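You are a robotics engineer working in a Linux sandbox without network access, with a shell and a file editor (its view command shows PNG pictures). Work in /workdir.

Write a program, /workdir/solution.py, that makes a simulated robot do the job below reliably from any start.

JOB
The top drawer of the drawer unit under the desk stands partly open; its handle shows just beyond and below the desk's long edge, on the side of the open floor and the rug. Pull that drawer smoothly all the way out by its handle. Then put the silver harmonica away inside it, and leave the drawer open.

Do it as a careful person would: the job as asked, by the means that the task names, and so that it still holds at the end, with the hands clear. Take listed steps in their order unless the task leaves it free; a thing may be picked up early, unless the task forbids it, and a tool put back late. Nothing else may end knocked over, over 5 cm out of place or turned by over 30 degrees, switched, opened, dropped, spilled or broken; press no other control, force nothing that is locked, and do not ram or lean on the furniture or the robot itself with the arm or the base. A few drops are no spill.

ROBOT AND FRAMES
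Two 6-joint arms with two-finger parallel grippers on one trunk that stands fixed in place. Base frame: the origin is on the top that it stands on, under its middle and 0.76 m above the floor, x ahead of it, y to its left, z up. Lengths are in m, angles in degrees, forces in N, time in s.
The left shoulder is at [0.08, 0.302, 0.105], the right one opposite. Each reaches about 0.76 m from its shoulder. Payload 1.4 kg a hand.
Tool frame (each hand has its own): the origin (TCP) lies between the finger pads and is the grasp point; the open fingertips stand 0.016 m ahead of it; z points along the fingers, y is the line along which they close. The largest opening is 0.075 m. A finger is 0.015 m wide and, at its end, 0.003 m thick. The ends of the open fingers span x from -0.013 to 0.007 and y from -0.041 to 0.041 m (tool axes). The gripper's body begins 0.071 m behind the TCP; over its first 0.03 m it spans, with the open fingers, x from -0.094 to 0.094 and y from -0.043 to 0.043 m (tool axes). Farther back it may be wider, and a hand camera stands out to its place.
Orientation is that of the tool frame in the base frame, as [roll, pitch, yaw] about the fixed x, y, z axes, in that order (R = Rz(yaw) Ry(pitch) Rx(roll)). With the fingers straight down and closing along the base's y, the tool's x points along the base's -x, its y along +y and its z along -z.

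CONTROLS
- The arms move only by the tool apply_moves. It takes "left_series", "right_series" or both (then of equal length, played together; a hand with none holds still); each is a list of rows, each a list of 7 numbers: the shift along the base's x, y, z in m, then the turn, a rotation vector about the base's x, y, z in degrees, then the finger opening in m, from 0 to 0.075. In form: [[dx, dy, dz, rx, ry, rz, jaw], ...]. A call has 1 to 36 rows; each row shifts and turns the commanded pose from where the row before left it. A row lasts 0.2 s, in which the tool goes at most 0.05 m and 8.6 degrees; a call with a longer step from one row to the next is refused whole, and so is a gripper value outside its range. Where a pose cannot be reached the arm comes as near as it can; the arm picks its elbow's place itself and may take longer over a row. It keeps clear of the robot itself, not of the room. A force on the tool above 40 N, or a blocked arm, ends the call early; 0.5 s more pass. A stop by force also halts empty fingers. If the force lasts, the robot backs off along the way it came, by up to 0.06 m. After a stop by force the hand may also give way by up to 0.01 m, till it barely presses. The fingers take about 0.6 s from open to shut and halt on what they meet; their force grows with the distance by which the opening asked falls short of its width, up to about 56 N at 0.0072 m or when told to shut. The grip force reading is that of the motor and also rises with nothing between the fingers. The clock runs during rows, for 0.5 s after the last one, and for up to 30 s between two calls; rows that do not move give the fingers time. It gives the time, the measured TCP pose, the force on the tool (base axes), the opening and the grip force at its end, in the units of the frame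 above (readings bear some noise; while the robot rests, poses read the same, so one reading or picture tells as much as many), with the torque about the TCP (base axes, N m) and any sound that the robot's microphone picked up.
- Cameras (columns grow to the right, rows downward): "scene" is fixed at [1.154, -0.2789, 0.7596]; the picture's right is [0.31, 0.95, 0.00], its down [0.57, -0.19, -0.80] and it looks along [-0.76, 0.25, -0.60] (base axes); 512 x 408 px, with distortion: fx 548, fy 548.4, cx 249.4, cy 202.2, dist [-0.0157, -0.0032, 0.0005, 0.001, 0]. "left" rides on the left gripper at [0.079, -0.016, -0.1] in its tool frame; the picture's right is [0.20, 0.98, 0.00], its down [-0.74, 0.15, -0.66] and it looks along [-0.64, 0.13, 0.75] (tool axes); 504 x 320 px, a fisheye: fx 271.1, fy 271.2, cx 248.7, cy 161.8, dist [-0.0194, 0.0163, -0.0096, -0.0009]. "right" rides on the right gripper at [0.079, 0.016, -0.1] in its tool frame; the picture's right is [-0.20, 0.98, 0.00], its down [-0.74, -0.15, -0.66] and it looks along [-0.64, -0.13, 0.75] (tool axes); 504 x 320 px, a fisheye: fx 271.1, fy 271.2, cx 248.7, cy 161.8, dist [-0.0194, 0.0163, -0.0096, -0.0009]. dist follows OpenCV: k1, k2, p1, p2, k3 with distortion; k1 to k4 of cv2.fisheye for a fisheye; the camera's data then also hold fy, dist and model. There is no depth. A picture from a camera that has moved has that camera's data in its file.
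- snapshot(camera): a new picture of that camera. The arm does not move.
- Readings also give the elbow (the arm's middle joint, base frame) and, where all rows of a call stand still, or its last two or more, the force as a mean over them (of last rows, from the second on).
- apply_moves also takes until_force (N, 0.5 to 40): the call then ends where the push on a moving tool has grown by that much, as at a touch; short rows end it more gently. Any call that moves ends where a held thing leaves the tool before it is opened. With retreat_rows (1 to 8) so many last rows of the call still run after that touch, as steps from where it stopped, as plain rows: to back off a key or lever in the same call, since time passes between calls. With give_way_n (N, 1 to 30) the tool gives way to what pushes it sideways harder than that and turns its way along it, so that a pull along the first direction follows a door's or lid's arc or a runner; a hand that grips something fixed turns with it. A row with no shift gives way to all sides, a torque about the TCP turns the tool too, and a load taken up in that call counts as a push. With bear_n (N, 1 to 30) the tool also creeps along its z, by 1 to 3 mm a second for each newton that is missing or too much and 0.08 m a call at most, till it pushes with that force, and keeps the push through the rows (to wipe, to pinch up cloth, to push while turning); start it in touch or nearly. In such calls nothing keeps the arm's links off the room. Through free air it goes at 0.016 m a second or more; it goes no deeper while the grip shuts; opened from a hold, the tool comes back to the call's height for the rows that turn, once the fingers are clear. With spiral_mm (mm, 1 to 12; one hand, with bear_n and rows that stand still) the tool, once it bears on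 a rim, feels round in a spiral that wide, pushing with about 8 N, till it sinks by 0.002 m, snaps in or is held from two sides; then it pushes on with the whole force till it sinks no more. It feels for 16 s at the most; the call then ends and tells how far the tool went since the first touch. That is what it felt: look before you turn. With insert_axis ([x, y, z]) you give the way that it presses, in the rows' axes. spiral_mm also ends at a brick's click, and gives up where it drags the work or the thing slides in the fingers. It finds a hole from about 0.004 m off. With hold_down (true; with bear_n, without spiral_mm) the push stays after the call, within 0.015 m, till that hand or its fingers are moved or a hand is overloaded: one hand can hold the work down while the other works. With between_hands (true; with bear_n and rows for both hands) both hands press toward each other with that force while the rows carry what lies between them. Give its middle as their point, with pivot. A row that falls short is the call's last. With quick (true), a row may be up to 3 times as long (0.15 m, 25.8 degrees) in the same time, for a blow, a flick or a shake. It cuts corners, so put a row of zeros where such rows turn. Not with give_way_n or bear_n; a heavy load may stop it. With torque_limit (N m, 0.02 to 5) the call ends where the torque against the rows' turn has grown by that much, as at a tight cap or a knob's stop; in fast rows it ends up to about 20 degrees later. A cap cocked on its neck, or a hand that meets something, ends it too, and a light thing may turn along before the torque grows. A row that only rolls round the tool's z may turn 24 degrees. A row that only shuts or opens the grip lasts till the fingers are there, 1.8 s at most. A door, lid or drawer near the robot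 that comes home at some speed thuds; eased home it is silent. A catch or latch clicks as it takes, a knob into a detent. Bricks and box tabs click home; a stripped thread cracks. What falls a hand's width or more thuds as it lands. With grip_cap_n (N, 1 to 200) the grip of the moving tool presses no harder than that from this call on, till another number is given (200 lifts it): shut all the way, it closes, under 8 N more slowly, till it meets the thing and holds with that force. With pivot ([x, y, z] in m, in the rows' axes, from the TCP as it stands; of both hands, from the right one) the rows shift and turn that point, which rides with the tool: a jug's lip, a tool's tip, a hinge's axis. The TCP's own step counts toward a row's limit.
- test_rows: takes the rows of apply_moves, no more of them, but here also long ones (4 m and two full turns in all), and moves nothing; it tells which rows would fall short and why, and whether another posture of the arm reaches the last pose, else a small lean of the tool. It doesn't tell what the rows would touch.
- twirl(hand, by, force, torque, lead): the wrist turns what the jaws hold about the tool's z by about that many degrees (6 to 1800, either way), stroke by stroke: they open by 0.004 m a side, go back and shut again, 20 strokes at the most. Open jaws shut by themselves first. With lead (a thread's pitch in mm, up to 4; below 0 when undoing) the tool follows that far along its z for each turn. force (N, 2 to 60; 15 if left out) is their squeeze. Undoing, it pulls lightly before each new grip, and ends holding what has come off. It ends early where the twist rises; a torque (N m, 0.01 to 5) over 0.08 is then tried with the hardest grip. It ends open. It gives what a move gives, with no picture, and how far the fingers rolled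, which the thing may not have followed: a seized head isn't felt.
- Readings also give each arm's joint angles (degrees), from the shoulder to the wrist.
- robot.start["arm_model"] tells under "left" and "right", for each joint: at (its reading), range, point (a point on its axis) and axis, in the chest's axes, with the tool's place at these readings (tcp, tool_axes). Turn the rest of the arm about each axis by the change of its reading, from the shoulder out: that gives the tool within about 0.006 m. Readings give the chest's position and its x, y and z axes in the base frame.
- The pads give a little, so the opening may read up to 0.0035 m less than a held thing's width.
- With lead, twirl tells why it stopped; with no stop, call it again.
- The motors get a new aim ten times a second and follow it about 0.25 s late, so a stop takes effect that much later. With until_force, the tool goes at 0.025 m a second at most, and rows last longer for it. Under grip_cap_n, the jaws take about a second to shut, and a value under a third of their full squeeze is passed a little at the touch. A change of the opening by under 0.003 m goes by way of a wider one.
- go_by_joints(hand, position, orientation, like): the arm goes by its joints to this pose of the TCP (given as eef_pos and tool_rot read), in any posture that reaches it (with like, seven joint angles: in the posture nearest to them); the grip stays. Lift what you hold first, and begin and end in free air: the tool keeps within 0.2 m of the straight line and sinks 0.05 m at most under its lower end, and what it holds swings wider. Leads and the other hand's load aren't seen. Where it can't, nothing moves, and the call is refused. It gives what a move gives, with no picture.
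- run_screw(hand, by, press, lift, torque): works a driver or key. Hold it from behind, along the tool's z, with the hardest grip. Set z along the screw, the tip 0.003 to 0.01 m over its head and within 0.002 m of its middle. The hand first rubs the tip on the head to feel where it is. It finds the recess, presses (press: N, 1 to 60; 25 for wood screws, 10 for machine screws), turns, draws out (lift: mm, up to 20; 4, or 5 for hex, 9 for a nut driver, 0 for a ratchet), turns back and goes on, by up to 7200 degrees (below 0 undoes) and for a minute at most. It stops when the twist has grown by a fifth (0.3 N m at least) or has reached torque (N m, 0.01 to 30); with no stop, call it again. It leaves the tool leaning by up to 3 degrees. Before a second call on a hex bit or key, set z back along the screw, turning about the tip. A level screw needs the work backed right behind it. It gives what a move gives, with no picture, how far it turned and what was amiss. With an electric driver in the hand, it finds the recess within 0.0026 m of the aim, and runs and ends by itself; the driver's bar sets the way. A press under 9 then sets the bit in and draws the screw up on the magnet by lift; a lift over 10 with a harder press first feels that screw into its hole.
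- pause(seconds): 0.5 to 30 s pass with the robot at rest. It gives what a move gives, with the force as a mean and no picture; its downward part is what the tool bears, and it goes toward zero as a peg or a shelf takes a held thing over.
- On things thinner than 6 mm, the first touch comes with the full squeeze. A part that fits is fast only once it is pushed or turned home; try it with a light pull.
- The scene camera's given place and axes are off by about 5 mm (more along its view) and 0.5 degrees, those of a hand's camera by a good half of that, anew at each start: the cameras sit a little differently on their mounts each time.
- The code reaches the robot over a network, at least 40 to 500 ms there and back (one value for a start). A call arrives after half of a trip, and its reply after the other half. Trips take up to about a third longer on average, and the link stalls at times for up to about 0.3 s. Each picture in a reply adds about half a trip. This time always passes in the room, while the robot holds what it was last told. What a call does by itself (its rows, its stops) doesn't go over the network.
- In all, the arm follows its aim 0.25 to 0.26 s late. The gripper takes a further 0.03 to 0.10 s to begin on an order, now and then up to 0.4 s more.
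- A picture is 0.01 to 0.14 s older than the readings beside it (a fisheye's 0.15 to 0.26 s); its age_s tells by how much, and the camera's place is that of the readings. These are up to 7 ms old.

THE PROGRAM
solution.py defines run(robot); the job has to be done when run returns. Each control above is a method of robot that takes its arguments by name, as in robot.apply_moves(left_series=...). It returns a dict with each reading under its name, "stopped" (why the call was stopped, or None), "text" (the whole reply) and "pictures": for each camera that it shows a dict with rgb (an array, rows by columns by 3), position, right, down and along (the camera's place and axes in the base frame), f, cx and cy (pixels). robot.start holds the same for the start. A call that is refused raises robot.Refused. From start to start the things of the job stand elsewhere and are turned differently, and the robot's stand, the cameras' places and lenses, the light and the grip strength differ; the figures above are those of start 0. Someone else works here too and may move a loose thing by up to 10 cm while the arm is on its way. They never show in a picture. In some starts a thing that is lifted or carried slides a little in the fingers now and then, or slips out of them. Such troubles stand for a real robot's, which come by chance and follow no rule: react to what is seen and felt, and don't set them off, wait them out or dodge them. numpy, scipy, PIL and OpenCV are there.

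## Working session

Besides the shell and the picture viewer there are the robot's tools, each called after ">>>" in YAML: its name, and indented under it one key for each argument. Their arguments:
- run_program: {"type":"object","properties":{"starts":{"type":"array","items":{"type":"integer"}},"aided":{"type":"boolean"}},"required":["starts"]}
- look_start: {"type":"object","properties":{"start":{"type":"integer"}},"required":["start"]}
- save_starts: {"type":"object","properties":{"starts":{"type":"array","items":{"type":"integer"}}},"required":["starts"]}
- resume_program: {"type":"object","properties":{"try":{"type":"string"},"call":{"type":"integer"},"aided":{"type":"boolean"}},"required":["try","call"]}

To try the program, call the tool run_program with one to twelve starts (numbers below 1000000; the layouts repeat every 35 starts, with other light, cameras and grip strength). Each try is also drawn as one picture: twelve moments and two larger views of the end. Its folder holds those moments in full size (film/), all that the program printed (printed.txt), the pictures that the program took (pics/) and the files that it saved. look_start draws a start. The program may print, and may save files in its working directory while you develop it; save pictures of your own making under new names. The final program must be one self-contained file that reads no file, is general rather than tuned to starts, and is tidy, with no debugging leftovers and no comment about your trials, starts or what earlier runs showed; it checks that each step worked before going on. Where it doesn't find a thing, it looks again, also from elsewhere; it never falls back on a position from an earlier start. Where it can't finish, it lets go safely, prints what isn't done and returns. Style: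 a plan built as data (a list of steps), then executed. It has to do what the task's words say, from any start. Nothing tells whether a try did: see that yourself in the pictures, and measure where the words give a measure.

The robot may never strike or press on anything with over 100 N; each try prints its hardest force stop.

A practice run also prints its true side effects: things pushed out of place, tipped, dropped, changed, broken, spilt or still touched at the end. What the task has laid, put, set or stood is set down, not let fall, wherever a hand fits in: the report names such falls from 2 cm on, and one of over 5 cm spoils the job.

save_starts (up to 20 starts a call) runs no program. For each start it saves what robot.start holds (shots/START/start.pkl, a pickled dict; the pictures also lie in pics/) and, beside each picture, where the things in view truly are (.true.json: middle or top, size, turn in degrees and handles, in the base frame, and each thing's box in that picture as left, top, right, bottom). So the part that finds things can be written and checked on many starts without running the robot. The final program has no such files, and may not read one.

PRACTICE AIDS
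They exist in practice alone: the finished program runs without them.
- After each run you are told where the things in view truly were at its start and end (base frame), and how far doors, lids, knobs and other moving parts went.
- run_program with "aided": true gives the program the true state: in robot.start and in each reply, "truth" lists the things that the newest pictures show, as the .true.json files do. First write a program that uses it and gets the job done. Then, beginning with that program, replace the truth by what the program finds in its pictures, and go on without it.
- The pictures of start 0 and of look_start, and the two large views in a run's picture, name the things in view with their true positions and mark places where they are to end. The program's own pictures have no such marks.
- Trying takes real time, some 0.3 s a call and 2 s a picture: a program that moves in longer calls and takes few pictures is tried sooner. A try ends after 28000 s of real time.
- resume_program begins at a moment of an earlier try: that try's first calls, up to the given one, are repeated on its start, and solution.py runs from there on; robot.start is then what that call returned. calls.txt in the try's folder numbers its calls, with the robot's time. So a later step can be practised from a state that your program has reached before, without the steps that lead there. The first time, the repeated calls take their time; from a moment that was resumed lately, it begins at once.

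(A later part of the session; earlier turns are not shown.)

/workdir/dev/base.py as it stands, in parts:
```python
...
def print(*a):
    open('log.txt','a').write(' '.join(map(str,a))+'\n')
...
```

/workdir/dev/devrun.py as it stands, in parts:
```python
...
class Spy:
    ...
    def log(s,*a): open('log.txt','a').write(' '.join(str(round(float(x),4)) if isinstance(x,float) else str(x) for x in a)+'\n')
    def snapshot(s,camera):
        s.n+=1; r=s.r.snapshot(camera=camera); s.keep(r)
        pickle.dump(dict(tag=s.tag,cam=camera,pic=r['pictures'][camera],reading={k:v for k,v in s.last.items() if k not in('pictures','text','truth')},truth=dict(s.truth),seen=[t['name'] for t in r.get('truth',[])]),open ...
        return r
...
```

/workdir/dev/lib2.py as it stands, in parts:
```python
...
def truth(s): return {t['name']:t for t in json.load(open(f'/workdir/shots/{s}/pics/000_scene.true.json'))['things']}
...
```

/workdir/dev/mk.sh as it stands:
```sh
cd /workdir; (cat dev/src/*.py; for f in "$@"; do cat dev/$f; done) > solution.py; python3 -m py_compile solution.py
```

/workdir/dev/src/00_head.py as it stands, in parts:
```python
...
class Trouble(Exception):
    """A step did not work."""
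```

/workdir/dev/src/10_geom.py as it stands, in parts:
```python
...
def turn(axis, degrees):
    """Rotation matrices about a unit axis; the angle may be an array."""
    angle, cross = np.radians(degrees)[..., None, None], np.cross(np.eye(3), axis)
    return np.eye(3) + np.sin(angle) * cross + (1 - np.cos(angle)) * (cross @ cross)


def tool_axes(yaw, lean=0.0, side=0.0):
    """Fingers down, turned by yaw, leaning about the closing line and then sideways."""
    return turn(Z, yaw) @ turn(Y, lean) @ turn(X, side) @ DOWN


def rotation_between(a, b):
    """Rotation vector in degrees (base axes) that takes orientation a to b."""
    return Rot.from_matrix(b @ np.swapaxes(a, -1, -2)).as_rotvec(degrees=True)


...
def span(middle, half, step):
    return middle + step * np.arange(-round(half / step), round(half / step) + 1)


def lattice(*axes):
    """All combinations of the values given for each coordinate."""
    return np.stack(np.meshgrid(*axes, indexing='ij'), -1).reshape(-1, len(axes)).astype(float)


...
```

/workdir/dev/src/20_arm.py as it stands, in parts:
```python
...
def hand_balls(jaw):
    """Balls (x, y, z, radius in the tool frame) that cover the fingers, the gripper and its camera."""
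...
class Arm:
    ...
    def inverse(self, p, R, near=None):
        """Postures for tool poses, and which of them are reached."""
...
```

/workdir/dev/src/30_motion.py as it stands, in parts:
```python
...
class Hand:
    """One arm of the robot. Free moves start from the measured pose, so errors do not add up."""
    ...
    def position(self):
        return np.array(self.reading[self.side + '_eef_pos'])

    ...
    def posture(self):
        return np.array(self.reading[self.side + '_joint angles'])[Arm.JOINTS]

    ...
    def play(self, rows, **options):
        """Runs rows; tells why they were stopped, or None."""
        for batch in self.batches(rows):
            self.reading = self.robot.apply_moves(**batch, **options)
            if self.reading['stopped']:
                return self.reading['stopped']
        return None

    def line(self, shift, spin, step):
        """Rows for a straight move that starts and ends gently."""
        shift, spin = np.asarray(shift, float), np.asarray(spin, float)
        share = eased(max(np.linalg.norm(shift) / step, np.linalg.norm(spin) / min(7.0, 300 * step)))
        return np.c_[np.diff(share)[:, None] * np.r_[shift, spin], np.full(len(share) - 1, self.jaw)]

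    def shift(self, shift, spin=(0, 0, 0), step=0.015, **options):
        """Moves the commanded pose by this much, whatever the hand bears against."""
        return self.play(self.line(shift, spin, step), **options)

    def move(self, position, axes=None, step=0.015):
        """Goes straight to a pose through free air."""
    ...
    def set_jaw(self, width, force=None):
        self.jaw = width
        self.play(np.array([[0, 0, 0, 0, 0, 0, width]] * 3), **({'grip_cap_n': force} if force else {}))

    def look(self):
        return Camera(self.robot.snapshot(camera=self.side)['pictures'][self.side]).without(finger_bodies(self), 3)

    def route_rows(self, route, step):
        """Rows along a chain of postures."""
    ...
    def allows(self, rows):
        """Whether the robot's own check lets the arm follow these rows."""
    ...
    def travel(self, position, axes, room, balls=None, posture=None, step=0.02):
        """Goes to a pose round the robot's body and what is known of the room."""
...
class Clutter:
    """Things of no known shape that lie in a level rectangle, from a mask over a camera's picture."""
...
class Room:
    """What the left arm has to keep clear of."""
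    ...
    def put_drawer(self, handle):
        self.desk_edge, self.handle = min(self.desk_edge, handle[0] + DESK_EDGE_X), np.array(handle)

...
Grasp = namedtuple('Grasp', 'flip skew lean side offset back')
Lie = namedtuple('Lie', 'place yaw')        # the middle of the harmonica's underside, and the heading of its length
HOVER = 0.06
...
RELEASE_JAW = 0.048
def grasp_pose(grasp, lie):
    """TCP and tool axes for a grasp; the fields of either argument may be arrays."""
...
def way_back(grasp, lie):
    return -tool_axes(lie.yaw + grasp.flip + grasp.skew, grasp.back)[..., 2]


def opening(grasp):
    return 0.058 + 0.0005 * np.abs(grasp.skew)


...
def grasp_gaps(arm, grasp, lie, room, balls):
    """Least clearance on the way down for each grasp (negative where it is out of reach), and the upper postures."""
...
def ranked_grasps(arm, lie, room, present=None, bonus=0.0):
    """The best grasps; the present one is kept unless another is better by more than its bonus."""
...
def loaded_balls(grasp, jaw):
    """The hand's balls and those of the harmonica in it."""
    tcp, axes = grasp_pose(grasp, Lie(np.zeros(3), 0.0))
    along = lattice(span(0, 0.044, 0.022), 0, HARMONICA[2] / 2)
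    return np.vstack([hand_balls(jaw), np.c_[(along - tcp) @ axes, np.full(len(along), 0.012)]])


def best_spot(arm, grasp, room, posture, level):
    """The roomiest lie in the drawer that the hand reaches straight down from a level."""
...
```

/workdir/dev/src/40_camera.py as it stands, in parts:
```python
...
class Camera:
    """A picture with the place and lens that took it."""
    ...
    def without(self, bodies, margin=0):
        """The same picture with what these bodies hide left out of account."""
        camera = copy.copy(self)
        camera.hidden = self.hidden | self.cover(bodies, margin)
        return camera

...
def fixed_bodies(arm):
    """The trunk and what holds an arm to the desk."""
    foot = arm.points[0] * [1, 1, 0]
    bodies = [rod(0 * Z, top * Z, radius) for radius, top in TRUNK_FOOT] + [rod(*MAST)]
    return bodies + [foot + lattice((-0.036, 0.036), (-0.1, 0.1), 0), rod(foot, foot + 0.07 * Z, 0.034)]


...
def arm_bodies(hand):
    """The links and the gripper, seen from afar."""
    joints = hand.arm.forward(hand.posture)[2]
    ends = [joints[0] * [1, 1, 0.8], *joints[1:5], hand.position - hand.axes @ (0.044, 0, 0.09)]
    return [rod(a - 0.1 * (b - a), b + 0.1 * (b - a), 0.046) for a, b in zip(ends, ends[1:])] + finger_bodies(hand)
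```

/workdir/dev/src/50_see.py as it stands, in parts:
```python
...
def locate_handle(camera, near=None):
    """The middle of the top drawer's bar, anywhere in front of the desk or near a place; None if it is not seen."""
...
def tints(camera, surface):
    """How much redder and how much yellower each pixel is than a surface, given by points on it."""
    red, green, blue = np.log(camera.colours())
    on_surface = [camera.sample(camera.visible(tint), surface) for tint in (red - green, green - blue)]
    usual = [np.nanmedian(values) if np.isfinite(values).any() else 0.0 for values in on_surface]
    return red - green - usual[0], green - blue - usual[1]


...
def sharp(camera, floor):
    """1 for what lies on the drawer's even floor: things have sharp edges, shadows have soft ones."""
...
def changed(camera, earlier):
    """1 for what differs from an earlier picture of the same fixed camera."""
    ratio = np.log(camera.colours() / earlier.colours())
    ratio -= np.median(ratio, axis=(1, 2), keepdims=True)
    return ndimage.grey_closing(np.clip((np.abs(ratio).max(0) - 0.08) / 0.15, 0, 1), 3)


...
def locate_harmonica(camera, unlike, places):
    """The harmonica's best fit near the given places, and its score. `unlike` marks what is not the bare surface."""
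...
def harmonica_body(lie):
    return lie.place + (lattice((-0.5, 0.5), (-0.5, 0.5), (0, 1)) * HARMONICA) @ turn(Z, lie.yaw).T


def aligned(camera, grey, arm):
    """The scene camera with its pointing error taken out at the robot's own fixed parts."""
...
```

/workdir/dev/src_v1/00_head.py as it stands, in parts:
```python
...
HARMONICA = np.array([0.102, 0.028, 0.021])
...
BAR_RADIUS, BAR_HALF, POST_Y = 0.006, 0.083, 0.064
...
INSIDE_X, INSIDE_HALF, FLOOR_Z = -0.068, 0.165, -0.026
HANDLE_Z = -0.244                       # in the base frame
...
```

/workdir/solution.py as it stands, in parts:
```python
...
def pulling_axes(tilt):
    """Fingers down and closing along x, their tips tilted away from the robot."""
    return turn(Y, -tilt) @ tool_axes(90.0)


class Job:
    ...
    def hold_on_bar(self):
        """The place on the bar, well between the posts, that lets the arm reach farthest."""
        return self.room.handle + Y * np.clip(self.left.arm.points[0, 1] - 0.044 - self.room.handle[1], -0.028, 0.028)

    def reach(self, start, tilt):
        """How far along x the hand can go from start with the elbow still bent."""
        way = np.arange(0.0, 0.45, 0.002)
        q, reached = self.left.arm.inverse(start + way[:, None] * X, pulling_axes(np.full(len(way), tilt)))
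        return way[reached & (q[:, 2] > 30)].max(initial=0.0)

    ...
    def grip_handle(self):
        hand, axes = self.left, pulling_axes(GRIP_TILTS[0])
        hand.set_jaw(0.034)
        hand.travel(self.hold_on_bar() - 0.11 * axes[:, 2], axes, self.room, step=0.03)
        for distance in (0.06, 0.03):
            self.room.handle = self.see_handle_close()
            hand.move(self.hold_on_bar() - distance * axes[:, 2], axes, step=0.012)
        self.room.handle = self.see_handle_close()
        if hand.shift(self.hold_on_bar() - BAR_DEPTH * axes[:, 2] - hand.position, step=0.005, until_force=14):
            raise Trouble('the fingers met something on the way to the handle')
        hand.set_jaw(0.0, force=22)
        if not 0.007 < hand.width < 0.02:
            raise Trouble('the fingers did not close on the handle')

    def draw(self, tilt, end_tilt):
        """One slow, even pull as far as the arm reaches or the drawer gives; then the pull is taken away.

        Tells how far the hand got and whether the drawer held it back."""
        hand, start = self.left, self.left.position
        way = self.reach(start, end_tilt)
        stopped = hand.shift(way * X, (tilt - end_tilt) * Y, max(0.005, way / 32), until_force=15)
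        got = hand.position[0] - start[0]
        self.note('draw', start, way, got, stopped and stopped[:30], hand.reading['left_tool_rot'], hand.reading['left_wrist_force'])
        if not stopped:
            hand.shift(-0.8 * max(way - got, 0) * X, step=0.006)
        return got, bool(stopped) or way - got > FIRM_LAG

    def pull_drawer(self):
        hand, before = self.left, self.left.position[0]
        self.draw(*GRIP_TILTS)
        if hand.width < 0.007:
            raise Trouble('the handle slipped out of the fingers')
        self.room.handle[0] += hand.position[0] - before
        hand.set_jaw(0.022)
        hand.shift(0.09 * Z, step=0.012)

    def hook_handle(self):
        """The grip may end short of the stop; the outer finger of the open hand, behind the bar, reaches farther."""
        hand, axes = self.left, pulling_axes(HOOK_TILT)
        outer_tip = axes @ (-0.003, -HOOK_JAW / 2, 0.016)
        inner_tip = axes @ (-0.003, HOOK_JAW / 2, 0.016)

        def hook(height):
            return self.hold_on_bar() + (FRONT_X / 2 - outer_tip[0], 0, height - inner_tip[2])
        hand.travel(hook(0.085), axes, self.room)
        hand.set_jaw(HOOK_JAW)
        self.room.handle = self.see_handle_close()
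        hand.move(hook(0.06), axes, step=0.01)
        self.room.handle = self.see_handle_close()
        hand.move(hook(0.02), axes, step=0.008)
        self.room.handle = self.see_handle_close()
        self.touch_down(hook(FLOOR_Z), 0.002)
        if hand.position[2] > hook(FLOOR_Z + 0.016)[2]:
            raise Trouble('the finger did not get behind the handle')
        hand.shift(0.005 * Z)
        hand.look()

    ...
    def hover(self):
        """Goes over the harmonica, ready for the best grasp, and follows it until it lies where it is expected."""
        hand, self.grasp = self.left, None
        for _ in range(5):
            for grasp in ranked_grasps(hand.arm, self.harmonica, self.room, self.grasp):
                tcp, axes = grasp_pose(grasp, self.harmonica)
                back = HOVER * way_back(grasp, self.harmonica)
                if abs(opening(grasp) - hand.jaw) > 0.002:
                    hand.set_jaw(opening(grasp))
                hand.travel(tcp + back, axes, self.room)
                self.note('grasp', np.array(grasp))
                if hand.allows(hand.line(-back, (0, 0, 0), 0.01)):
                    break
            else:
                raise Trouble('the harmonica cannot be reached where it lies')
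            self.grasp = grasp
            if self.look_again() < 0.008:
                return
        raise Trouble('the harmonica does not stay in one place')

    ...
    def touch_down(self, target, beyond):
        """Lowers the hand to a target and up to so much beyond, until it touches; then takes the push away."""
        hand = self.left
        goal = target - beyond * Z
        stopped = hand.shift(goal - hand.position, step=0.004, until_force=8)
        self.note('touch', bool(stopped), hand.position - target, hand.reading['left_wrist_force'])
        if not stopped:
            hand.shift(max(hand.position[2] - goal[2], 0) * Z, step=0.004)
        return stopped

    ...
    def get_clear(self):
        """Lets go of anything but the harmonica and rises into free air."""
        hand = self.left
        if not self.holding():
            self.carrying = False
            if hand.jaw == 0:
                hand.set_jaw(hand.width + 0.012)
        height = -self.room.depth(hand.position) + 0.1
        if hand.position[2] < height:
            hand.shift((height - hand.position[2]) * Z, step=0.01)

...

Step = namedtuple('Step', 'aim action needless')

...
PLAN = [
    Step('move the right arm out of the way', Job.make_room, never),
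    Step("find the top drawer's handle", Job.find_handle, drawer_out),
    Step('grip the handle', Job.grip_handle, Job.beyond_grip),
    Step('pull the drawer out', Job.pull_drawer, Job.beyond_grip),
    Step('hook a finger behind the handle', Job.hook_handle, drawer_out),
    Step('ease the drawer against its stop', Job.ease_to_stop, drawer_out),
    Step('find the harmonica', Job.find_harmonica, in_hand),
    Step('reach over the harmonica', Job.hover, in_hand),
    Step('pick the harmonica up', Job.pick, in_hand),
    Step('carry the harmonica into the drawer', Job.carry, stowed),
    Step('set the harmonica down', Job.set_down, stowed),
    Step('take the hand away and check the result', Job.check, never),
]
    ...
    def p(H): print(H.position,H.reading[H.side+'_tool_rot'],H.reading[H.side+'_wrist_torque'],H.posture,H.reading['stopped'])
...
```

```bash
cd /workdir/dev; cat > src/70_job.py <<'E'


# ---------------------------------------------------------------- the job

# Poses of the left hand, as position and the angles of tool_axes: one that hides nothing from the
# scene camera, and those from which its own camera looks round.
ASIDE = ((0.25, 0.5, 0.13), (50, -15))
OVER_DRAWER = [((0.42, 0.17, 0.03), (90,)), ((0.45, 0.09, 0.03), (90,))]
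OVER_DESK = [((0.16, 0.14, 0.11), (-150, -8)), ((0.02, 0.16, 0.11), (165, -8)), ((-0.08, 0.22, 0.12), (120, -8)),
             ((0.14, 0.15, 0.11), (-62, -8))]

BAR_DEPTH = 0.005                       # the bar is gripped this far ahead of the TCP
GRIP_TILTS, HOOK_TILT, HOOK_JAW = (-8.0, 5.0), 10.0, 0.07
FIRM_LAG = 0.024                        # with its command this far ahead, the hand pulls harder than the runners hold
GOOD_FIT, FAIR_FIT = 1.25, 1.0          # scores of locate_harmonica; a fair fit must agree with an earlier one


def pulling_axes(tilt):
    """Fingers down and closing along x, their tips tilted away from the robot."""
    return turn(Y, -tilt) @ tool_axes(90.0)


def twist(a, b):
    """The least turn that brings one lie's length in line with another's."""
    return (b.yaw - a.yaw + 90) % 180 - 90


class Job:
    def __init__(self, robot):
        self.robot = robot
        self.left, self.right = Hand(robot, 'left'), Hand(robot, 'right')
        self.room = Room()
        self.drawer_out = self.carrying = self.stowed = False
        self.stop = self.drawer_before = None       # the handle at its stop, and the drawer, in the scene camera
        self.sighting = self.harmonica = self.grasp = self.spot = None
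        self.false_sightings = []
        self.way_out = Z, -np.inf                   # the direction and the level that lead into free air

    # ------------------------------------------------------------ moving and looking

    def go_to(self, pose):
        self.left.travel(np.array(pose[0]), tool_axes(*pose[1]), self.room, step=0.03)

    def withdraw(self):
        (way, level), hand = self.way_out, self.left
        self.way_out = Z, -np.inf
        if hand.position[2] < level:
            hand.shift(way / way[2] * (level - hand.position[2]), step=0.01)

    def touch_down(self, target, beyond):
        """Lowers the hand to a target and up to so much beyond, until it touches; then takes the push away."""
        hand, goal = self.left, target - beyond * Z
        for _ in range(2):
            if not hand.shift(goal - hand.position, step=0.004, until_force=8):
                hand.shift(max(hand.position[2] - goal[2], 0) * Z, step=0.004)
            if hand.position[2] < target[2] + 0.012:
                break

    def scene(self):
        camera = Camera(self.robot.snapshot(camera='scene')['pictures']['scene'])
        return camera.without(arm_bodies(self.left) + arm_bodies(self.right), 1)

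    def make_room(self):
        """Swings the right arm round to its own side."""
        hand = self.right
        if hand.position[1] > hand.arm.points[0, 1] + 0.1:
            hand.play(hand.route_rows([hand.posture, np.r_[0, hand.posture[1:]]], 0.03))
            if hand.position[1] > hand.arm.points[0, 1] + 0.1:
                raise Trouble('it did not get there')

    # ------------------------------------------------------------ the drawer

    def find_handle(self):
        for pose in (None, ASIDE, *OVER_DRAWER):
            if pose:
                self.go_to(pose)
            handle = locate_handle(self.left.look() if pose in OVER_DRAWER else self.scene())
            if handle is not None:
                self.room.put_drawer(handle)
                return
        raise Trouble('no camera shows it')

    def aim_at_handle(self, from_afar=False):
        """Updates the handle's place from the hand's camera. From close by, the fingers hide the bar's end."""
        handle = locate_handle(self.left.look(), self.room.handle)
        if handle is None:
            raise Trouble('the handle is not where it was expected')
        self.room.handle = np.where((True, from_afar, False), handle, self.room.handle)

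    def hold_on_bar(self):
        """The place on the bar, well between the posts, that lets the arm reach farthest."""
        return self.room.handle + Y * np.clip(self.left.arm.points[0, 1] - 0.044 - self.room.handle[1], -0.028, 0.028)

    def reach(self, start, tilt):
        """How far along x the hand can go from start with the elbow still bent."""
        way = np.arange(0.0, 0.45, 0.002)
        q, reached = self.left.arm.inverse(start + way[:, None] * X, pulling_axes(np.full(len(way), tilt)))
        return way[reached & (q[:, 2] > 30)].max(initial=0.0)

    def beyond_grip(self):
        return self.drawer_out or self.reach(self.hold_on_bar(), GRIP_TILTS[1]) < 0.06

    def grip_handle(self):
        hand, axes = self.left, pulling_axes(GRIP_TILTS[0])
        hand.set_jaw(0.034)
        hand.travel(self.hold_on_bar() - 0.11 * axes[:, 2], axes, self.room, step=0.03)
        self.way_out = -axes[:, 2], HANDLE_Z + 0.1
        self.aim_at_handle(from_afar=True)
        for distance in (0.06, 0.03):
            hand.move(self.hold_on_bar() - distance * axes[:, 2], axes, step=0.012)
            self.aim_at_handle()
        if hand.shift(self.hold_on_bar() - BAR_DEPTH * axes[:, 2] - hand.position, step=0.005, until_force=14):
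            raise Trouble('the fingers met something on the way')
        hand.set_jaw(0.0, force=22)
        if not 0.007 < hand.width < 0.02:
            raise Trouble('the fingers did not close on the bar')

    def draw(self, tilt):
        """One slow, even pull as far as the arm reaches or the drawer gives; then the pull is taken away.

        Tells how far the hand got and whether the drawer held it back."""
        hand, start = self.left, self.left.position
        way = self.reach(start, tilt)
        spin = rotation_between(hand.axes, pulling_axes(tilt))[1] * Y
        stopped = hand.shift(way * X, spin, max(0.005, way / 32), until_force=15)
        got = hand.position[0] - start[0]
        if not stopped:
            hand.shift(-0.8 * max(way - got, 0) * X, step=0.006)
        return got, bool(stopped) or way - got > FIRM_LAG

    def pull_drawer(self):
        hand, before = self.left, self.left.position[0]
        self.way_out = Z, HANDLE_Z + 0.1
        self.draw(GRIP_TILTS[1])
        if hand.width < 0.007:
            raise Trouble('the handle slipped out of the fingers')
        self.room.handle[0] += hand.position[0] - before
        hand.shift((0, 0, 0), rotation_between(hand.axes, pulling_axes(-1.0))[1] * Y)
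        hand.set_jaw(0.02)
        self.withdraw()

    def hook_handle(self):
        """The grip may end short of the stop; the outer finger of the open hand, behind the bar, reaches farther."""
        hand, axes = self.left, pulling_axes(HOOK_TILT)
        outer_tip, inner_tip = lattice(-0.003, (-HOOK_JAW / 2, HOOK_JAW / 2), 0.016) @ axes.T

        def hook(height):
            return self.hold_on_bar() + (-0.02 - outer_tip[0], 0, height - inner_tip[2])
        hand.travel(hook(0.085), axes, self.room)
        self.way_out = Z, hand.position[2]
        hand.set_jaw(HOOK_JAW)
        self.aim_at_handle(from_afar=True)
        for height in (0.06, 0.035):
            hand.move(hook(height), axes, step=0.01)
            self.aim_at_handle()
        self.touch_down(hook(FLOOR_Z), 0.002)
        if hand.position[2] > hook(FLOOR_Z + 0.016)[2]:
            raise Trouble('the finger did not get down behind the bar')
        hand.shift(0.005 * Z)

    def ease_to_stop(self):
        hand = self.left
        for _ in range(4):
            hand.shift((0, 0, 0), rotation_between(hand.axes, pulling_axes(HOOK_TILT))[1] * Y)
            got, held_back = self.draw(HOOK_TILT)
            if got < 0.008:
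                break
        self.room.handle[0] = hand.position[0] + HOOK_JAW / 2 + 0.005 + BAR_RADIUS
        self.stop = locate_handle(self.scene(), self.room.handle)
        hand.shift(-0.009 * X, step=0.005)
        self.withdraw()
        if got >= 0.008 or not held_back:
            raise Trouble('the stop was not felt')
        self.aim_at_handle(from_afar=True)
        self.drawer_out = True

    def drawer_floor(self):
        return self.room.handle + lattice(span(-0.29, 0.208, 0.008), span(0, 0.152, 0.008), FLOOR_Z)

    def drawer_in(self, camera):
        """Checks in a scene picture that the drawer is at its stop, and shifts the camera to where the hand finds it."""
        camera, handle = copy.copy(camera), locate_handle(camera, self.room.handle)
        if self.stop is not None and (handle is None or handle[0] < self.stop[0] - 0.006):
            self.drawer_out = False
            raise Trouble('the drawer is no longer all the way out')
        if handle is not None:
            camera.position = camera.position + self.room.handle - handle
        return camera

    def look_into_drawer(self):
        self.go_to(ASIDE)
        camera, floor = self.drawer_in(self.scene()), self.drawer_floor()
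        things = (sharp(camera, floor) > 0.5) | (np.hypot(*tints(camera, floor)) > 0.15)
        self.room.clutter['drawer'] = Clutter(camera, things, floor.min(0), floor.max(0), DRAWER_CLUTTER)
        self.drawer_before = camera

    # ------------------------------------------------------------ finding the harmonica

    def desk_top(self):
        return lattice(np.arange(-0.16, self.room.desk_edge - 0.025, 0.008), span(0.14, 0.24, 0.008), 0)

    def greyish(self, camera):
        return greyish(camera.without(fixed_bodies(self.left.arm), 5), self.desk_top())

    def on_desk(self, camera):
        """The harmonica's best fit on the desk, leaving out what was wrongly taken for it before."""
        camera = camera.without([harmonica_body(lie) for lie in self.false_sightings])
        return locate_harmonica(camera, self.greyish(camera), self.desk_top())

    def in_drawer(self, camera):
        """The harmonica's best fit among what has come into the drawer."""
        camera = self.drawer_in(camera)
        return locate_harmonica(camera, changed(camera, self.drawer_before), self.drawer_floor())

    def map_desk(self, camera, lie):
        """Notes what else lies on the desk."""
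        desk = self.desk_top()
        things = (self.greyish(camera) > 0.6) | (np.hypot(*tints(camera, desk)) > 0.35)
        things &= ~camera.without(fixed_bodies(self.left.arm) + [harmonica_body(lie)], 5).hidden
        self.room.clutter['desk'] = Clutter(camera, things, (-0.32, -0.15, 0), (desk[:, 0].max() - 0.02, 0.55), DESK_CLUTTER)

    def find_harmonica(self):
        self.go_to(ASIDE)
        self.room.misreading = np.zeros(3)
        scene = self.scene()
        camera = aligned(scene, self.greyish(scene), self.left.arm)
        fits = [self.on_desk(camera.without(fixed_bodies(self.left.arm), 1.5)), self.in_drawer(scene)]
        lie, score = max(fits, key=lambda fit: fit[1])
        self.map_desk(camera, lie)
        for pose in OVER_DESK:
            if score > GOOD_FIT:
                break
            self.go_to(pose)
            lie, score = max((lie, score), self.on_desk(self.left.look()), key=lambda fit: fit[1])
        if score < FAIR_FIT:
            self.false_sightings = []
            raise Trouble('no camera shows it')
        self.map_desk(camera, lie)
        self.sighting = self.harmonica = lie

    def look_again(self):
        """Updates the harmonica's lie from the hand's camera; tells how far its ends are from where they were."""
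        old, camera = self.harmonica, self.left.look()
        places = old.place + lattice(span(0, 0.042, 0.006), span(0, 0.042, 0.006), 0)
        if old.place[2] < 0:
            seen, score = locate_harmonica(camera, sharp(camera, places), places)
        else:
            seen, score = locate_harmonica(camera, self.greyish(camera), places)
        turned = twist(old, seen)
        if score < (FAIR_FIT if abs(turned) < 15 else GOOD_FIT):
            self.false_sightings.append(self.sighting)
            raise Trouble('it is not where it was seen before')
        self.harmonica = Lie(seen.place, old.yaw + turned)
        self.room.misreading = np.clip(self.sighting.place - seen.place, -0.03, 0.03)
        return np.linalg.norm(seen.place - old.place) + abs(np.radians(turned)) * HARMONICA[0] / 2

    # ------------------------------------------------------------ moving the harmonica

    def hover(self):
        """Goes over the harmonica, ready for the best grasp, and follows it until it lies where it is expected."""
        hand, self.grasp = self.left, None
        for looks in range(5):
            for grasp in ranked_grasps(hand.arm, self.harmonica, self.room, self.grasp, 5 * looks ** 2):
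                tcp, axes = grasp_pose(grasp, self.harmonica)
                back = HOVER * way_back(grasp, self.harmonica)
                if abs(opening(grasp) - hand.jaw) > 0.002:
                    hand.set_jaw(opening(grasp))
                hand.travel(tcp + back, axes, self.room)
                if hand.allows(hand.line(-back, (0, 0, 0), 0.01)):
                    break
            else:
                raise Trouble('it cannot be reached where it lies')
            self.grasp = grasp
            if self.look_again() < 0.008:
                return
        raise Trouble('it does not stay in one place')

    def pick(self):
        hand, back = self.left, way_back(self.grasp, self.harmonica)
        tcp, axes = grasp_pose(self.grasp, self.harmonica)
        self.way_out = back, tcp[2] + 0.045 * back[2]
        hand.move(tcp + 0.038 * back, axes, step=0.008)
        if self.look_again() > 0.02:
            raise Trouble('it has moved')
        tcp, axes = grasp_pose(self.grasp, self.harmonica)
        hand.move(tcp + 0.034 * back, axes, step=0.008)
        self.touch_down(tcp, 0.016)
        hand.shift(0.002 * Z)
        hand.set_jaw(0.0, force=35)
        if not 0.017 < hand.width < 0.036:
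            raise Trouble('the fingers did not close on it')
        self.carrying = True
        self.grasp = self.grasp._replace(skew=0.0, side=0.0)    # it has lined up with the fingers
        self.withdraw()
        self.check_hold()

    def holding(self):
        return self.carrying and 0.016 < self.left.width < 0.036

    def check_hold(self):
        if not self.holding():
            raise Trouble('it slipped out of the fingers')

    def carry(self):
        """Keeps over the desk and the drawer, and low."""
        hand = self.left
        level = max(hand.position[2], HANDLE_Z + 0.08)
        self.spot = best_spot(hand.arm, self.grasp, self.room, hand.posture, level)
        tcp, axes = grasp_pose(self.grasp, self.spot)
        hand.travel(np.r_[tcp[:2], level], axes, self.room, loaded_balls(self.grasp, HARMONICA[1]), step=0.015)
        self.way_out = Z, tcp[2] + 0.12
        hand.move(tcp + 0.035 * Z, axes, step=0.018)
        self.check_hold()

    def let_down(self, lie):
        """Lowers the harmonica until the surface bears it, and lets go."""
        hand, tcp = self.left, grasp_pose(self.grasp, lie)[0]
        self.touch_down(tcp, 0.018)
        self.check_hold()
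        if hand.position[2] > tcp[2] + 0.025:
            raise Trouble('it met something above the surface')
        hand.set_jaw(RELEASE_JAW)
        self.carrying = False
        self.withdraw()

    def set_down(self):
        self.let_down(self.spot)
        self.stowed = True

    def check(self):
        self.go_to(ASIDE)
        if self.in_drawer(self.scene())[1] < GOOD_FIT:
            self.stowed = False
            raise Trouble('the harmonica is not seen in the drawer')

    # ------------------------------------------------------------ after a trouble

    def get_clear(self):
        """Lets go of anything but the harmonica and rises into free air."""
        hand = self.left
        hand.set_jaw(hand.jaw)
        if not self.holding():
            self.carrying = False
            if hand.jaw == 0:
                hand.set_jaw(min(hand.width + 0.009, 0.075))
        self.withdraw()

    def give_up(self):
        """Puts the harmonica back where it was taken, if it is still in the hand."""
        if self.holding():
            tcp, axes = grasp_pose(self.grasp, self.harmonica)
            self.way_out = Z, tcp[2] + 0.05
            self.left.travel(tcp + 0.04 * Z, axes, self.room, loaded_balls(self.grasp, HARMONICA[1]))
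            self.let_down(self.harmonica)
        self.go_to(ASIDE)


# ---------------------------------------------------------------- the plan

Step = namedtuple('Step', 'aim action needless')

PLAN = [
    Step('move the right arm out of the way', Job.make_room, lambda job: False),
    Step("find the top drawer's handle", Job.find_handle, lambda job: job.drawer_out),
    Step('grip the handle', Job.grip_handle, Job.beyond_grip),
    Step('pull the drawer out', Job.pull_drawer, Job.beyond_grip),
    Step('hook a finger behind the handle', Job.hook_handle, lambda job: job.drawer_out),
    Step('ease the drawer against its stop', Job.ease_to_stop, lambda job: job.drawer_out),
    Step('see what lies in the drawer', Job.look_into_drawer, lambda job: job.drawer_before is not None),
    Step('find the harmonica', Job.find_harmonica, lambda job: job.carrying or job.stowed),
    Step('reach over the harmonica', Job.hover, lambda job: job.carrying or job.stowed),
    Step('pick the harmonica up', Job.pick, lambda job: job.carrying or job.stowed),
    Step('carry the harmonica into the drawer', Job.carry, lambda job: job.stowed),
    Step('set the harmonica down', Job.set_down, lambda job: job.stowed),
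    Step('take the hand away and check the result', Job.check, lambda job: False),
]
ROUNDS = 10


def run(robot):
    """Works through the plan; after a trouble the hand gets clear and the steps still needed are taken again."""
    job = Job(robot)
    for _ in range(ROUNDS):
        try:
            for step in PLAN:
                if not step.needless(job):
                    step.action(job)
            print('Done: the drawer is all the way out and the harmonica lies in it.')
            return
        except (Trouble, robot.Refused) as trouble:
            print(f'Could not {step.aim}: {trouble}.')
            job.get_clear()
    try:
        job.give_up()
    except (Trouble, robot.Refused) as trouble:
        print(f'Could not let go and take the hand away: {trouble}.')
    if not job.drawer_out:
        print('Not done: the drawer is not all the way out.')
    if not job.stowed:
        print('Not done: the harmonica is not put away.')
E
cat > spy.py <<'E'

# ---- dev wrappers
real_run=run; SPY=[None]
def _wrap(obj,name,fmt):
    f=getattr(obj,name) if not isinstance(obj,dict) else obj[name]
    def g(*a,**k):
        r=f(*a,**k)
        try: SPY[0].log('  ',name,*fmt(r,*a,**k))
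        except Exception as e: SPY[0].log('logerr',name,e)
        return r
    if isinstance(obj,dict): obj[name]=g
    else: setattr(obj,name,g)
def _tr(n): return SPY[0].truth.get(n)
def _mm(v): return np.round(1000*np.asarray(v)).astype(int)
_bp=best_pose; LAST=[0]
def best_pose(*a):
    r=_bp(*a); LAST[0]=r[1]; return r
def _h(r,c,near=None):
    t=_tr('top pedestal drawer')
    return ('fish' if c.fisheye else 'scene',SPY[0].n,None if r is None else _mm(r-(t['handles'][0] if t else 0))[:2],round(float(LAST[0]),2),t and t['handles'][0][0])
def _m(r,c,u,p):
    t=_tr('harmonica') or dict(centre=[0,0,0],yaw=0)
    return ('fish' if c.fisheye else 'scene',SPY[0].n,'z',round(float(p[0,2]),2),'err',_mm(r[0].place-t['centre'])[:2],round((r[0].yaw-t['yaw']+90)%180-90),'sc',round(float(r[1]),2),t['centre'],t['yaw'])
G=globals()
_wrap(G,'locate_handle',_h); _wrap(G,'locate_harmonica',_m)
_wrap(G,'best_spot',lambda r,arm,g,room,*a:(_mm(r.place-room.handle),r.yaw))
def _g(r,arm,lie,room,*a):
    if not r: return ('none',)
    g=Grasp(*np.array(r[0])[:,None]); return (np.array(r[0]),'gap',_mm(grasp_gaps(arm,g,lie,room,hand_balls(opening(r[0])))[0]))
_wrap(G,'ranked_grasps',_g)
_wrap(Job,'draw',lambda r,s,t:(_mm(r[0]),r[1],s.left.reading['left_tool_rot']))
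_wrap(Job,'touch_down',lambda r,s,t,b:(_mm(s.left.position-t),))
_wrap(Job,'check_hold',lambda r,s:(s.left.width,))
def _step(st):
    def act(job):
        SPY[0].tag=st.action.__name__; SPY[0].log(SPY[0].tag,SPY[0].n,SPY[0].last['time']); JOB[0]=job
        try: st.action(job)
        except Trouble as e:
            SPY[0].log('TROUBLE',str(e)[:100]); SPY[0].tag='trouble'; job.left.look(); raise
    return st._replace(action=act)
JOB=[None]
PLAN[:]=[_step(s) for s in PLAN]
def run(robot):
    SPY[0]=Spy(robot)
    try: real_run(SPY[0])
    except Exception: SPY[0].log(traceback.format_exc()[-900:]); print('CRASH')
    SPY[0].log('END',SPY[0].last['time'])
    pickle.dump({k:vars(v) for k,v in JOB[0].room.clutter.items()},open('clutter.pk','wb'))
E
sh mk.sh devrun.py spy.py; echo ok
```

```text
ok
```

>>> run_program:
  starts: [0,8]
  aided: true

```text
start 0: the program ran to its end; ended at 417 s after 215 calls; force stops 0; side effects: none; picture: runs/014_start0/film.png
truly, at the start (base frame, m): top pedestal drawer middle [0.087, 0.22, -0.257], slid to 0.21 (shut 0.0, open 0.455); harmonica middle [0.036, 0.125, 0.011], turned -35.0 degrees; top pedestal drawer inside top [0.027, 0.22, -0.27], turned 90.0 degrees; forward arrow key middle [0.435, -0.614, 0.009], slid to -0.0 (shut 0.0, open 0.002); down arrow key middle [0.453, -0.613, 0.009], slid to -0.0 (shut 0.0, open 0.002); back arrow key middle [0.471, -0.611, 0.009], slid to -0.0 (shut 0.0, open 0.002); menu key middle [0.49, -0.61, 0.009], slid to -0.0 (shut 0.0, open 0.002); second alt key middle [0.51, -0.608, 0.009], slid to -0.0 (shut 0.0, open 0.002); second shift key middle [0.443, -0.632, 0.01], slid to -0.0 (shut 0.0, open 0.002); up arrow key middle [0.468, -0.63, 0.01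], slid to -0.0 (shut 0.0, open 0.002); slash key middle [0.487, -0.628, 0.01], slid to -0.0 (shut 0.0, open 0.002); full stop key middle [0.505, -0.627, 0.01], slid to -0.0 (shut 0.0, open 0.002); comma key middle [0.523, -0.626, 0.01], slid to -0.0 (shut 0.0, open 0.002); space key middle [0.57, -0.604, 0.009], slid to -0.0 (shut 0.0, open 0.002); computer mouse middle [0.303, -0.643, 0.023], turned -172.0 degrees; enter key middle [0.449, -0.65, 0.012], slid to -0.0 (shut 0.0, open 0.002)
truly, at the end (base frame, m): top pedestal drawer middle [0.332, 0.22, -0.257], slid to 0.455 (shut 0.0, open 0.455); harmonica middle [0.052, 0.158, 0.014], turned -26.0 degrees; top pedestal drawer inside top [0.272, 0.22, -0.27], turned 90.0 degrees; forward arrow key middle [0.435, -0.614, 0.009], slid to -0.0 (shut 0.0, open 0.002); down arrow key middle [0.453, -0.613, 0.009], slid to -0.0 (shut 0.0, open 0.002); back arrow key middle [0.471, -0.611, 0.009], slid to -0.0 (shut 0.0, open 0.002); menu key middle [0.49, -0.61, 0.009], slid to -0.0 (shut 0.0, open 0.002); second alt key middle [0.51, -0.608, 0.009], slid to -0.0 (shut 0.0, open 0.002); second shift key middle [0.443, -0.632, 0.01], slid to -0.0 (shut 0.0, open 0.002); up arrow key middle [0.468, -0.63, 0.01], slid to -0.0 (shut 0.0, open 0.002); slash key middle [0.487, -0.628, 0.01], slid to -0.0 (shut 0.0, open 0.002); full stop key middle [0.505, -0.627, 0.01], slid to -0.0 (shut 0.0, open 0.002); comma key middle [0.523, -0.626, 0.01], slid to -0.0 (shut 0.0, open 0.002); space key middle [0.57, -0.604, 0.009], slid to -0.0 (shut 0.0, open 0.002); computer mouse middle [0.303, -0.643, 0.023], turned -172.0 degrees; enter key middle [0.449, -0.65, 0.012], slid to -0.0 (shut 0.0, open 0.002)
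truly, parts that move: top pedestal drawer slides from 0 (shut) to 455 (open) mm: 210 at the start, 209.9 to 455 on the way, 455 at the end; forward arrow key slides from 0 (shut) to 2 (open) mm: -0 at the start, -0 to -0 on the way, -0 at the end; down arrow key slides from 0 (shut) to 2 (open) mm: -0 at the start, -0 to -0 on the way, -0 at the end; back arrow key slides from 0 (shut) to 2 (open) mm: -0 at the start, -0 to -0 on the way, -0 at the end; menu key slides from 0 (shut) to 2 (open) mm: -0 at the start, -0 to -0 on the way, -0 at the end; second alt key slides from 0 (shut) to 2 (open) mm: -0 at the start, -0 to -0 on the way, -0 at the end; second shift key slides from 0 (shut) to 2 (open) mm: -0 at the start, -0 to -0 on the way, -0 at the end; up arrow key slides from 0 (shut) to 2 (open) mm: -0 at the start, -0 to -0 on the way, -0 at the end
Could not pick the harmonica up: it slipped out of the fingers.
Could not pick the harmonica up: it slipped out of the fingers.
Could not reach over the harmonica: it cannot be reached where it lies.
Could not reach over the harmonica: it cannot be reached where it lies.
Could not reach over the harmonica: it cannot be reached where it lies.
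Could not reach over the harmonica: it cannot be reached where it lies.
Could not reach over the harmonica: it cannot be reached where it lies.
Could not reach over the harmonica: it cannot be reached where it lies.
Could not reach over the harmonica: it cannot be reached where it lies.
Could not reach over the harmonica: it cannot be reached where it lies.
Not done: the harmonica is not put away.

start 8: the program ran to its end; ended at 251 s after 85 calls; force stops 0; side effects: none; picture: runs/014_start8/film.png
truly, at the start (base frame, m): top pedestal drawer middle [0.087, 0.17, -0.257], slid to 0.21 (shut 0.0, open 0.455); harmonica middle [-0.057, 0.254, 0.011], turned -147.0 degrees; top pedestal drawer inside top [0.027, 0.17, -0.27], turned 90.0 degrees; sticky notes middle [0.192, 0.07, -0.265], turned 96.0 degrees; memory stick middle [0.178, 0.257, -0.266], turned 145.0 degrees; drive pedal footswitch middle [-0.144, 0.265, 0.046], slid to -0.0 (shut 0.0, open 0.002)
truly, at the end (base frame, m): top pedestal drawer middle [0.332, 0.17, -0.257], slid to 0.455 (shut 0.0, open 0.455); harmonica middle [-0.049, 0.26, 0.011], turned -144.0 degrees; top pedestal drawer inside top [0.272, 0.17, -0.27], turned 90.0 degrees; echo pedal footswitch middle [-0.144, 0.385, 0.046], slid to -0.0 (shut 0.0, open 0.002)
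truly, parts that move: top pedestal drawer slides from 0 (shut) to 455 (open) mm: 210 at the start, 210 to 455 on the way, 455 at the end; drive pedal footswitch slides from 0 (shut) to 2 (open) mm: -0 at the start, -0 to -0 on the way, -0 at the end; menu key slides from 0 (shut) to 2 (open) mm: -0 at the start, -0 to -0 on the way, -0 at the end; second alt key slides from 0 (shut) to 2 (open) mm: -0 at the start, -0 to -0 on the way, -0 at the end; back arrow key slides from 0 (shut) to 2 (open) mm: -0 at the start, -0 to -0 on the way, -0 at the end; down arrow key slides from 0 (shut) to 2 (open) mm: -0 at the start, -0 to -0 on the way, -0 at the end; forward arrow key slides from 0 (shut) to 2 (open) mm: -0 at the start, -0 to -0 on the way, -0 at the end; space key slides from 0 (shut) to 2 (open) mm: -0 at the start, -0 to -0 on the way, -0 at the end
Could not carry the harmonica into the drawer: there is no clear way for the arm.
Could not carry the harmonica into the drawer: there is no clear way for the arm.
Could not carry the harmonica into the drawer: there is no clear way for the arm.
Could not carry the harmonica into the drawer: there is no clear way for the arm.
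Could not carry the harmonica into the drawer: there is no clear way for the arm.
Could not carry the harmonica into the drawer: there is no clear way for the arm.
Could not carry the harmonica into the drawer: there is no clear way for the arm.
Could not carry the harmonica into the drawer: there is no clear way for the arm.
Could not carry the harmonica into the drawer: there is no clear way for the arm.
Could not carry the harmonica into the drawer: there is no clear way for the arm.
Not done: the harmonica is not put away.
```

```bash
cd /workdir/runs; head -75 014_start0/log.txt | cut -c1-170; echo; sed -n '20,60p' 014_start8/log.txt | cut -c1-200
```

```text
make_room 0 0.0
find_handle 0 0.0
   locate_handle scene 1 [-12  14] 1.27 0.328
grip_handle 1 0.0
   locate_handle fish 5 [-4  1] 1.54 0.328
   locate_handle fish 7 [-4  1] 1.39 0.328
   locate_handle fish 9 [-5  2] 1.34 0.328
pull_drawer 11 14.7
   draw 247 True [178.5, -0.4, -88.6]
hook_handle 15 33.3
   locate_handle fish 19 [-4  0] 1.43 0.573
   locate_handle fish 21 [-5 -1] 1.44 0.573
   locate_handle fish 23 [ -5 -29] 1.31 0.573
   touch_down [-1  1 -1]
ease_to_stop 26 48.0
   draw 15 True [-173.0, 0.1, -90.4]
   draw -2 True [-173.3, 0.1, -90.9]
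   locate_handle scene 31 [-9 13] 1.53 0.573
   locate_handle fish 34 [-1  1] 1.49 0.573
look_into_drawer 34 59.7
   locate_handle scene 37 [-9 14] 1.54 0.573
find_harmonica 37 64.6
   locate_harmonica scene 40 z 0.0 err [4 0] 1 sc 1.49 [0.036, 0.125, 0.011] -35.0
   locate_handle scene 40 [-9 14] 1.54 0.573
   locate_harmonica scene 40 z -0.27 err [280  39] -59 sc 0.45 [0.036, 0.125, 0.011] -35.0
hover 40 66.4
   ranked_grasps [180.   0.   0.   0.   0.   0.] gap [24]
   locate_harmonica fish 45 z 0.0 err [5 7] 1 sc 1.72 [0.036, 0.125, 0.011] -35.0
pick 45 79.4
   locate_harmonica fish 47 z 0.0 err [3 6] 3 sc 1.74 [0.036, 0.125, 0.011] -35.0
   touch_down [ 0  1 -1]
  STOP 52 stopped in row 7 (left hand): the held thing left the tool; the commanded pose is now the measured one
TROUBLE it slipped out of the fingers
make_room 55 95.2
find_harmonica 55 95.2
   locate_harmonica scene 58 z 0.0 err [4 0] 2 sc 1.5 [0.037, 0.125, 0.011] -34.0
   locate_handle scene 58 [-9 14] 1.54 0.573
   locate_harmonica scene 58 z -0.27 err [282  41] -28 sc 0.45 [0.037, 0.125, 0.011] -34.0
hover 58 100.2
   ranked_grasps [180.   0.   0.   0.   0.   0.] gap [25]
   locate_harmonica fish 63 z 0.0 err [4 9] 2 sc 1.7 [0.037, 0.125, 0.011] -34.0
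   ranked_grasps [180.   0.   0.   0.   0.   0.] gap [18]
   locate_harmonica fish 67 z 0.0 err [1 7] 4 sc 1.68 [0.037, 0.125, 0.011] -34.0
pick 67 115.4
   locate_harmonica fish 69 z 0.0 err [3 5] 3 sc 1.73 [0.037, 0.125, 0.011] -34.0
   touch_down [ 0 -1 -1]
  STOP 74 stopped in row 7 (left hand): the held thing left the tool; the commanded pose is now the measured one
TROUBLE it slipped out of the fingers
make_room 77 132.0
find_harmonica 77 132.0
   locate_harmonica scene 80 z 0.0 err [-7  4] 6 sc 0.53 [0.052, 0.158, 0.014] -26.0
   locate_handle scene 80 [-9 14] 1.54 0.573
   locate_harmonica scene 80 z -0.27 err [267   8] -36 sc 0.45 [0.052, 0.158, 0.014] -26.0
   locate_harmonica fish 83 z 0.0 err [12 10] 3 sc 1.09 [0.052, 0.158, 0.014] -26.0
   locate_harmonica fish 86 z 0.0 err [ 7 61] -63 sc 1.16 [0.052, 0.158, 0.014] -26.0
   locate_harmonica fish 89 z 0.0 err [ 20 124] 75 sc 1.15 [0.052, 0.158, 0.014] -26.0
   locate_harmonica fish 92 z 0.0 err [  -8 -163] -66 sc 1.11 [0.052, 0.158, 0.014] -26.0
hover 92 170.7
   ranked_grasps none
TROUBLE it cannot be reached where it lies
make_room 94 174.0
find_harmonica 94 174.0
   locate_harmonica scene 97 z 0.0 err [-7  4] 6 sc 0.54 [0.052, 0.158, 0.014] -26.0
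   locate_handle scene 97 [-9 14] 1.54 0.573
   locate_harmonica scene 97 z -0.27 err [267   8] -36 sc 0.44 [0.052, 0.158, 0.014] -26.0
   locate_harmonica fish 100 z 0.0 err [12 10] 2 sc 1.14 [0.052, 0.158, 0.014] -26.0
   locate_harmonica fish 103 z 0.0 err [ 7 61] -63 sc 1.17 [0.052, 0.158, 0.014] -26.0
   locate_harmonica fish 106 z 0.0 err [-17 172] -83 sc 1.13 [0.052, 0.158, 0.014] -26.0
   locate_harmonica fish 109 z 0.0 err [  -8 -166] -70 sc 1.12 [0.052, 0.158, 0.014] -26.0
hover 109 204.3
   ranked_grasps none
TROUBLE it cannot be reached where it lies
make_room 111 207.4
find_harmonica 111 207.4
   locate_harmonica scene 114 z 0.0 err [-7  4] 6 sc 0.56 [0.052, 0.158, 0.014] -26.0

   locate_handle scene 36 [-2  7] 1.84 0.573
find_harmonica 36 66.9
   locate_harmonica scene 39 z 0.0 err [ -2 -11] 1 sc 1.32 [-0.057, 0.254, 0.011] -147.0
   locate_handle scene 39 [-2  7] 1.84 0.573
   locate_harmonica scene 39 z -0.27 err [ 396 -120] 86 sc 0.51 [-0.057, 0.254, 0.011] -147.0
hover 39 68.9
   ranked_grasps [180.   8.  22.  -7.   0.  11.] gap [22]
   locate_harmonica fish 45 z 0.0 err [-18  -1] 5 sc 1.12 [-0.057, 0.254, 0.011] -147.0
   ranked_grasps [180.   8.  22.  -7.   0.  11.] gap [23]
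   locate_harmonica fish 49 z 0.0 err [-15   2] 4 sc 1.28 [-0.057, 0.254, 0.011] -147.0
pick 49 92.9
   locate_harmonica fish 51 z 0.0 err [-17   1] 5 sc 1.42 [-0.057, 0.254, 0.011] -147.0
   touch_down [-2 -1 11]
   check_hold 0.0279
carry 56 105.3
   best_spot [-315   90  -26] 165.0
TROUBLE there is no clear way for the arm
make_room 58 117.1
carry 58 117.1
   best_spot [-315   90  -26] 165.0
TROUBLE there is no clear way for the arm
make_room 60 131.2
carry 60 131.2
   best_spot [-315   90  -26] 165.0
TROUBLE there is no clear way for the arm
make_room 62 147.0
carry 62 147.0
   best_spot [-315   90  -26] 165.0
TROUBLE there is no clear way for the arm
make_room 64 159.2
carry 64 159.2
   best_spot [-315   90  -26] 165.0
TROUBLE there is no clear way for the arm
make_room 66 171.1
carry 66 171.1
   best_spot [-315   90  -26] 165.0
TROUBLE there is no clear way for the arm
make_room 68 182.0
carry 68 182.0
   best_spot [-315   90  -26] 165.0
TROUBLE there is no clear way for the arm
```

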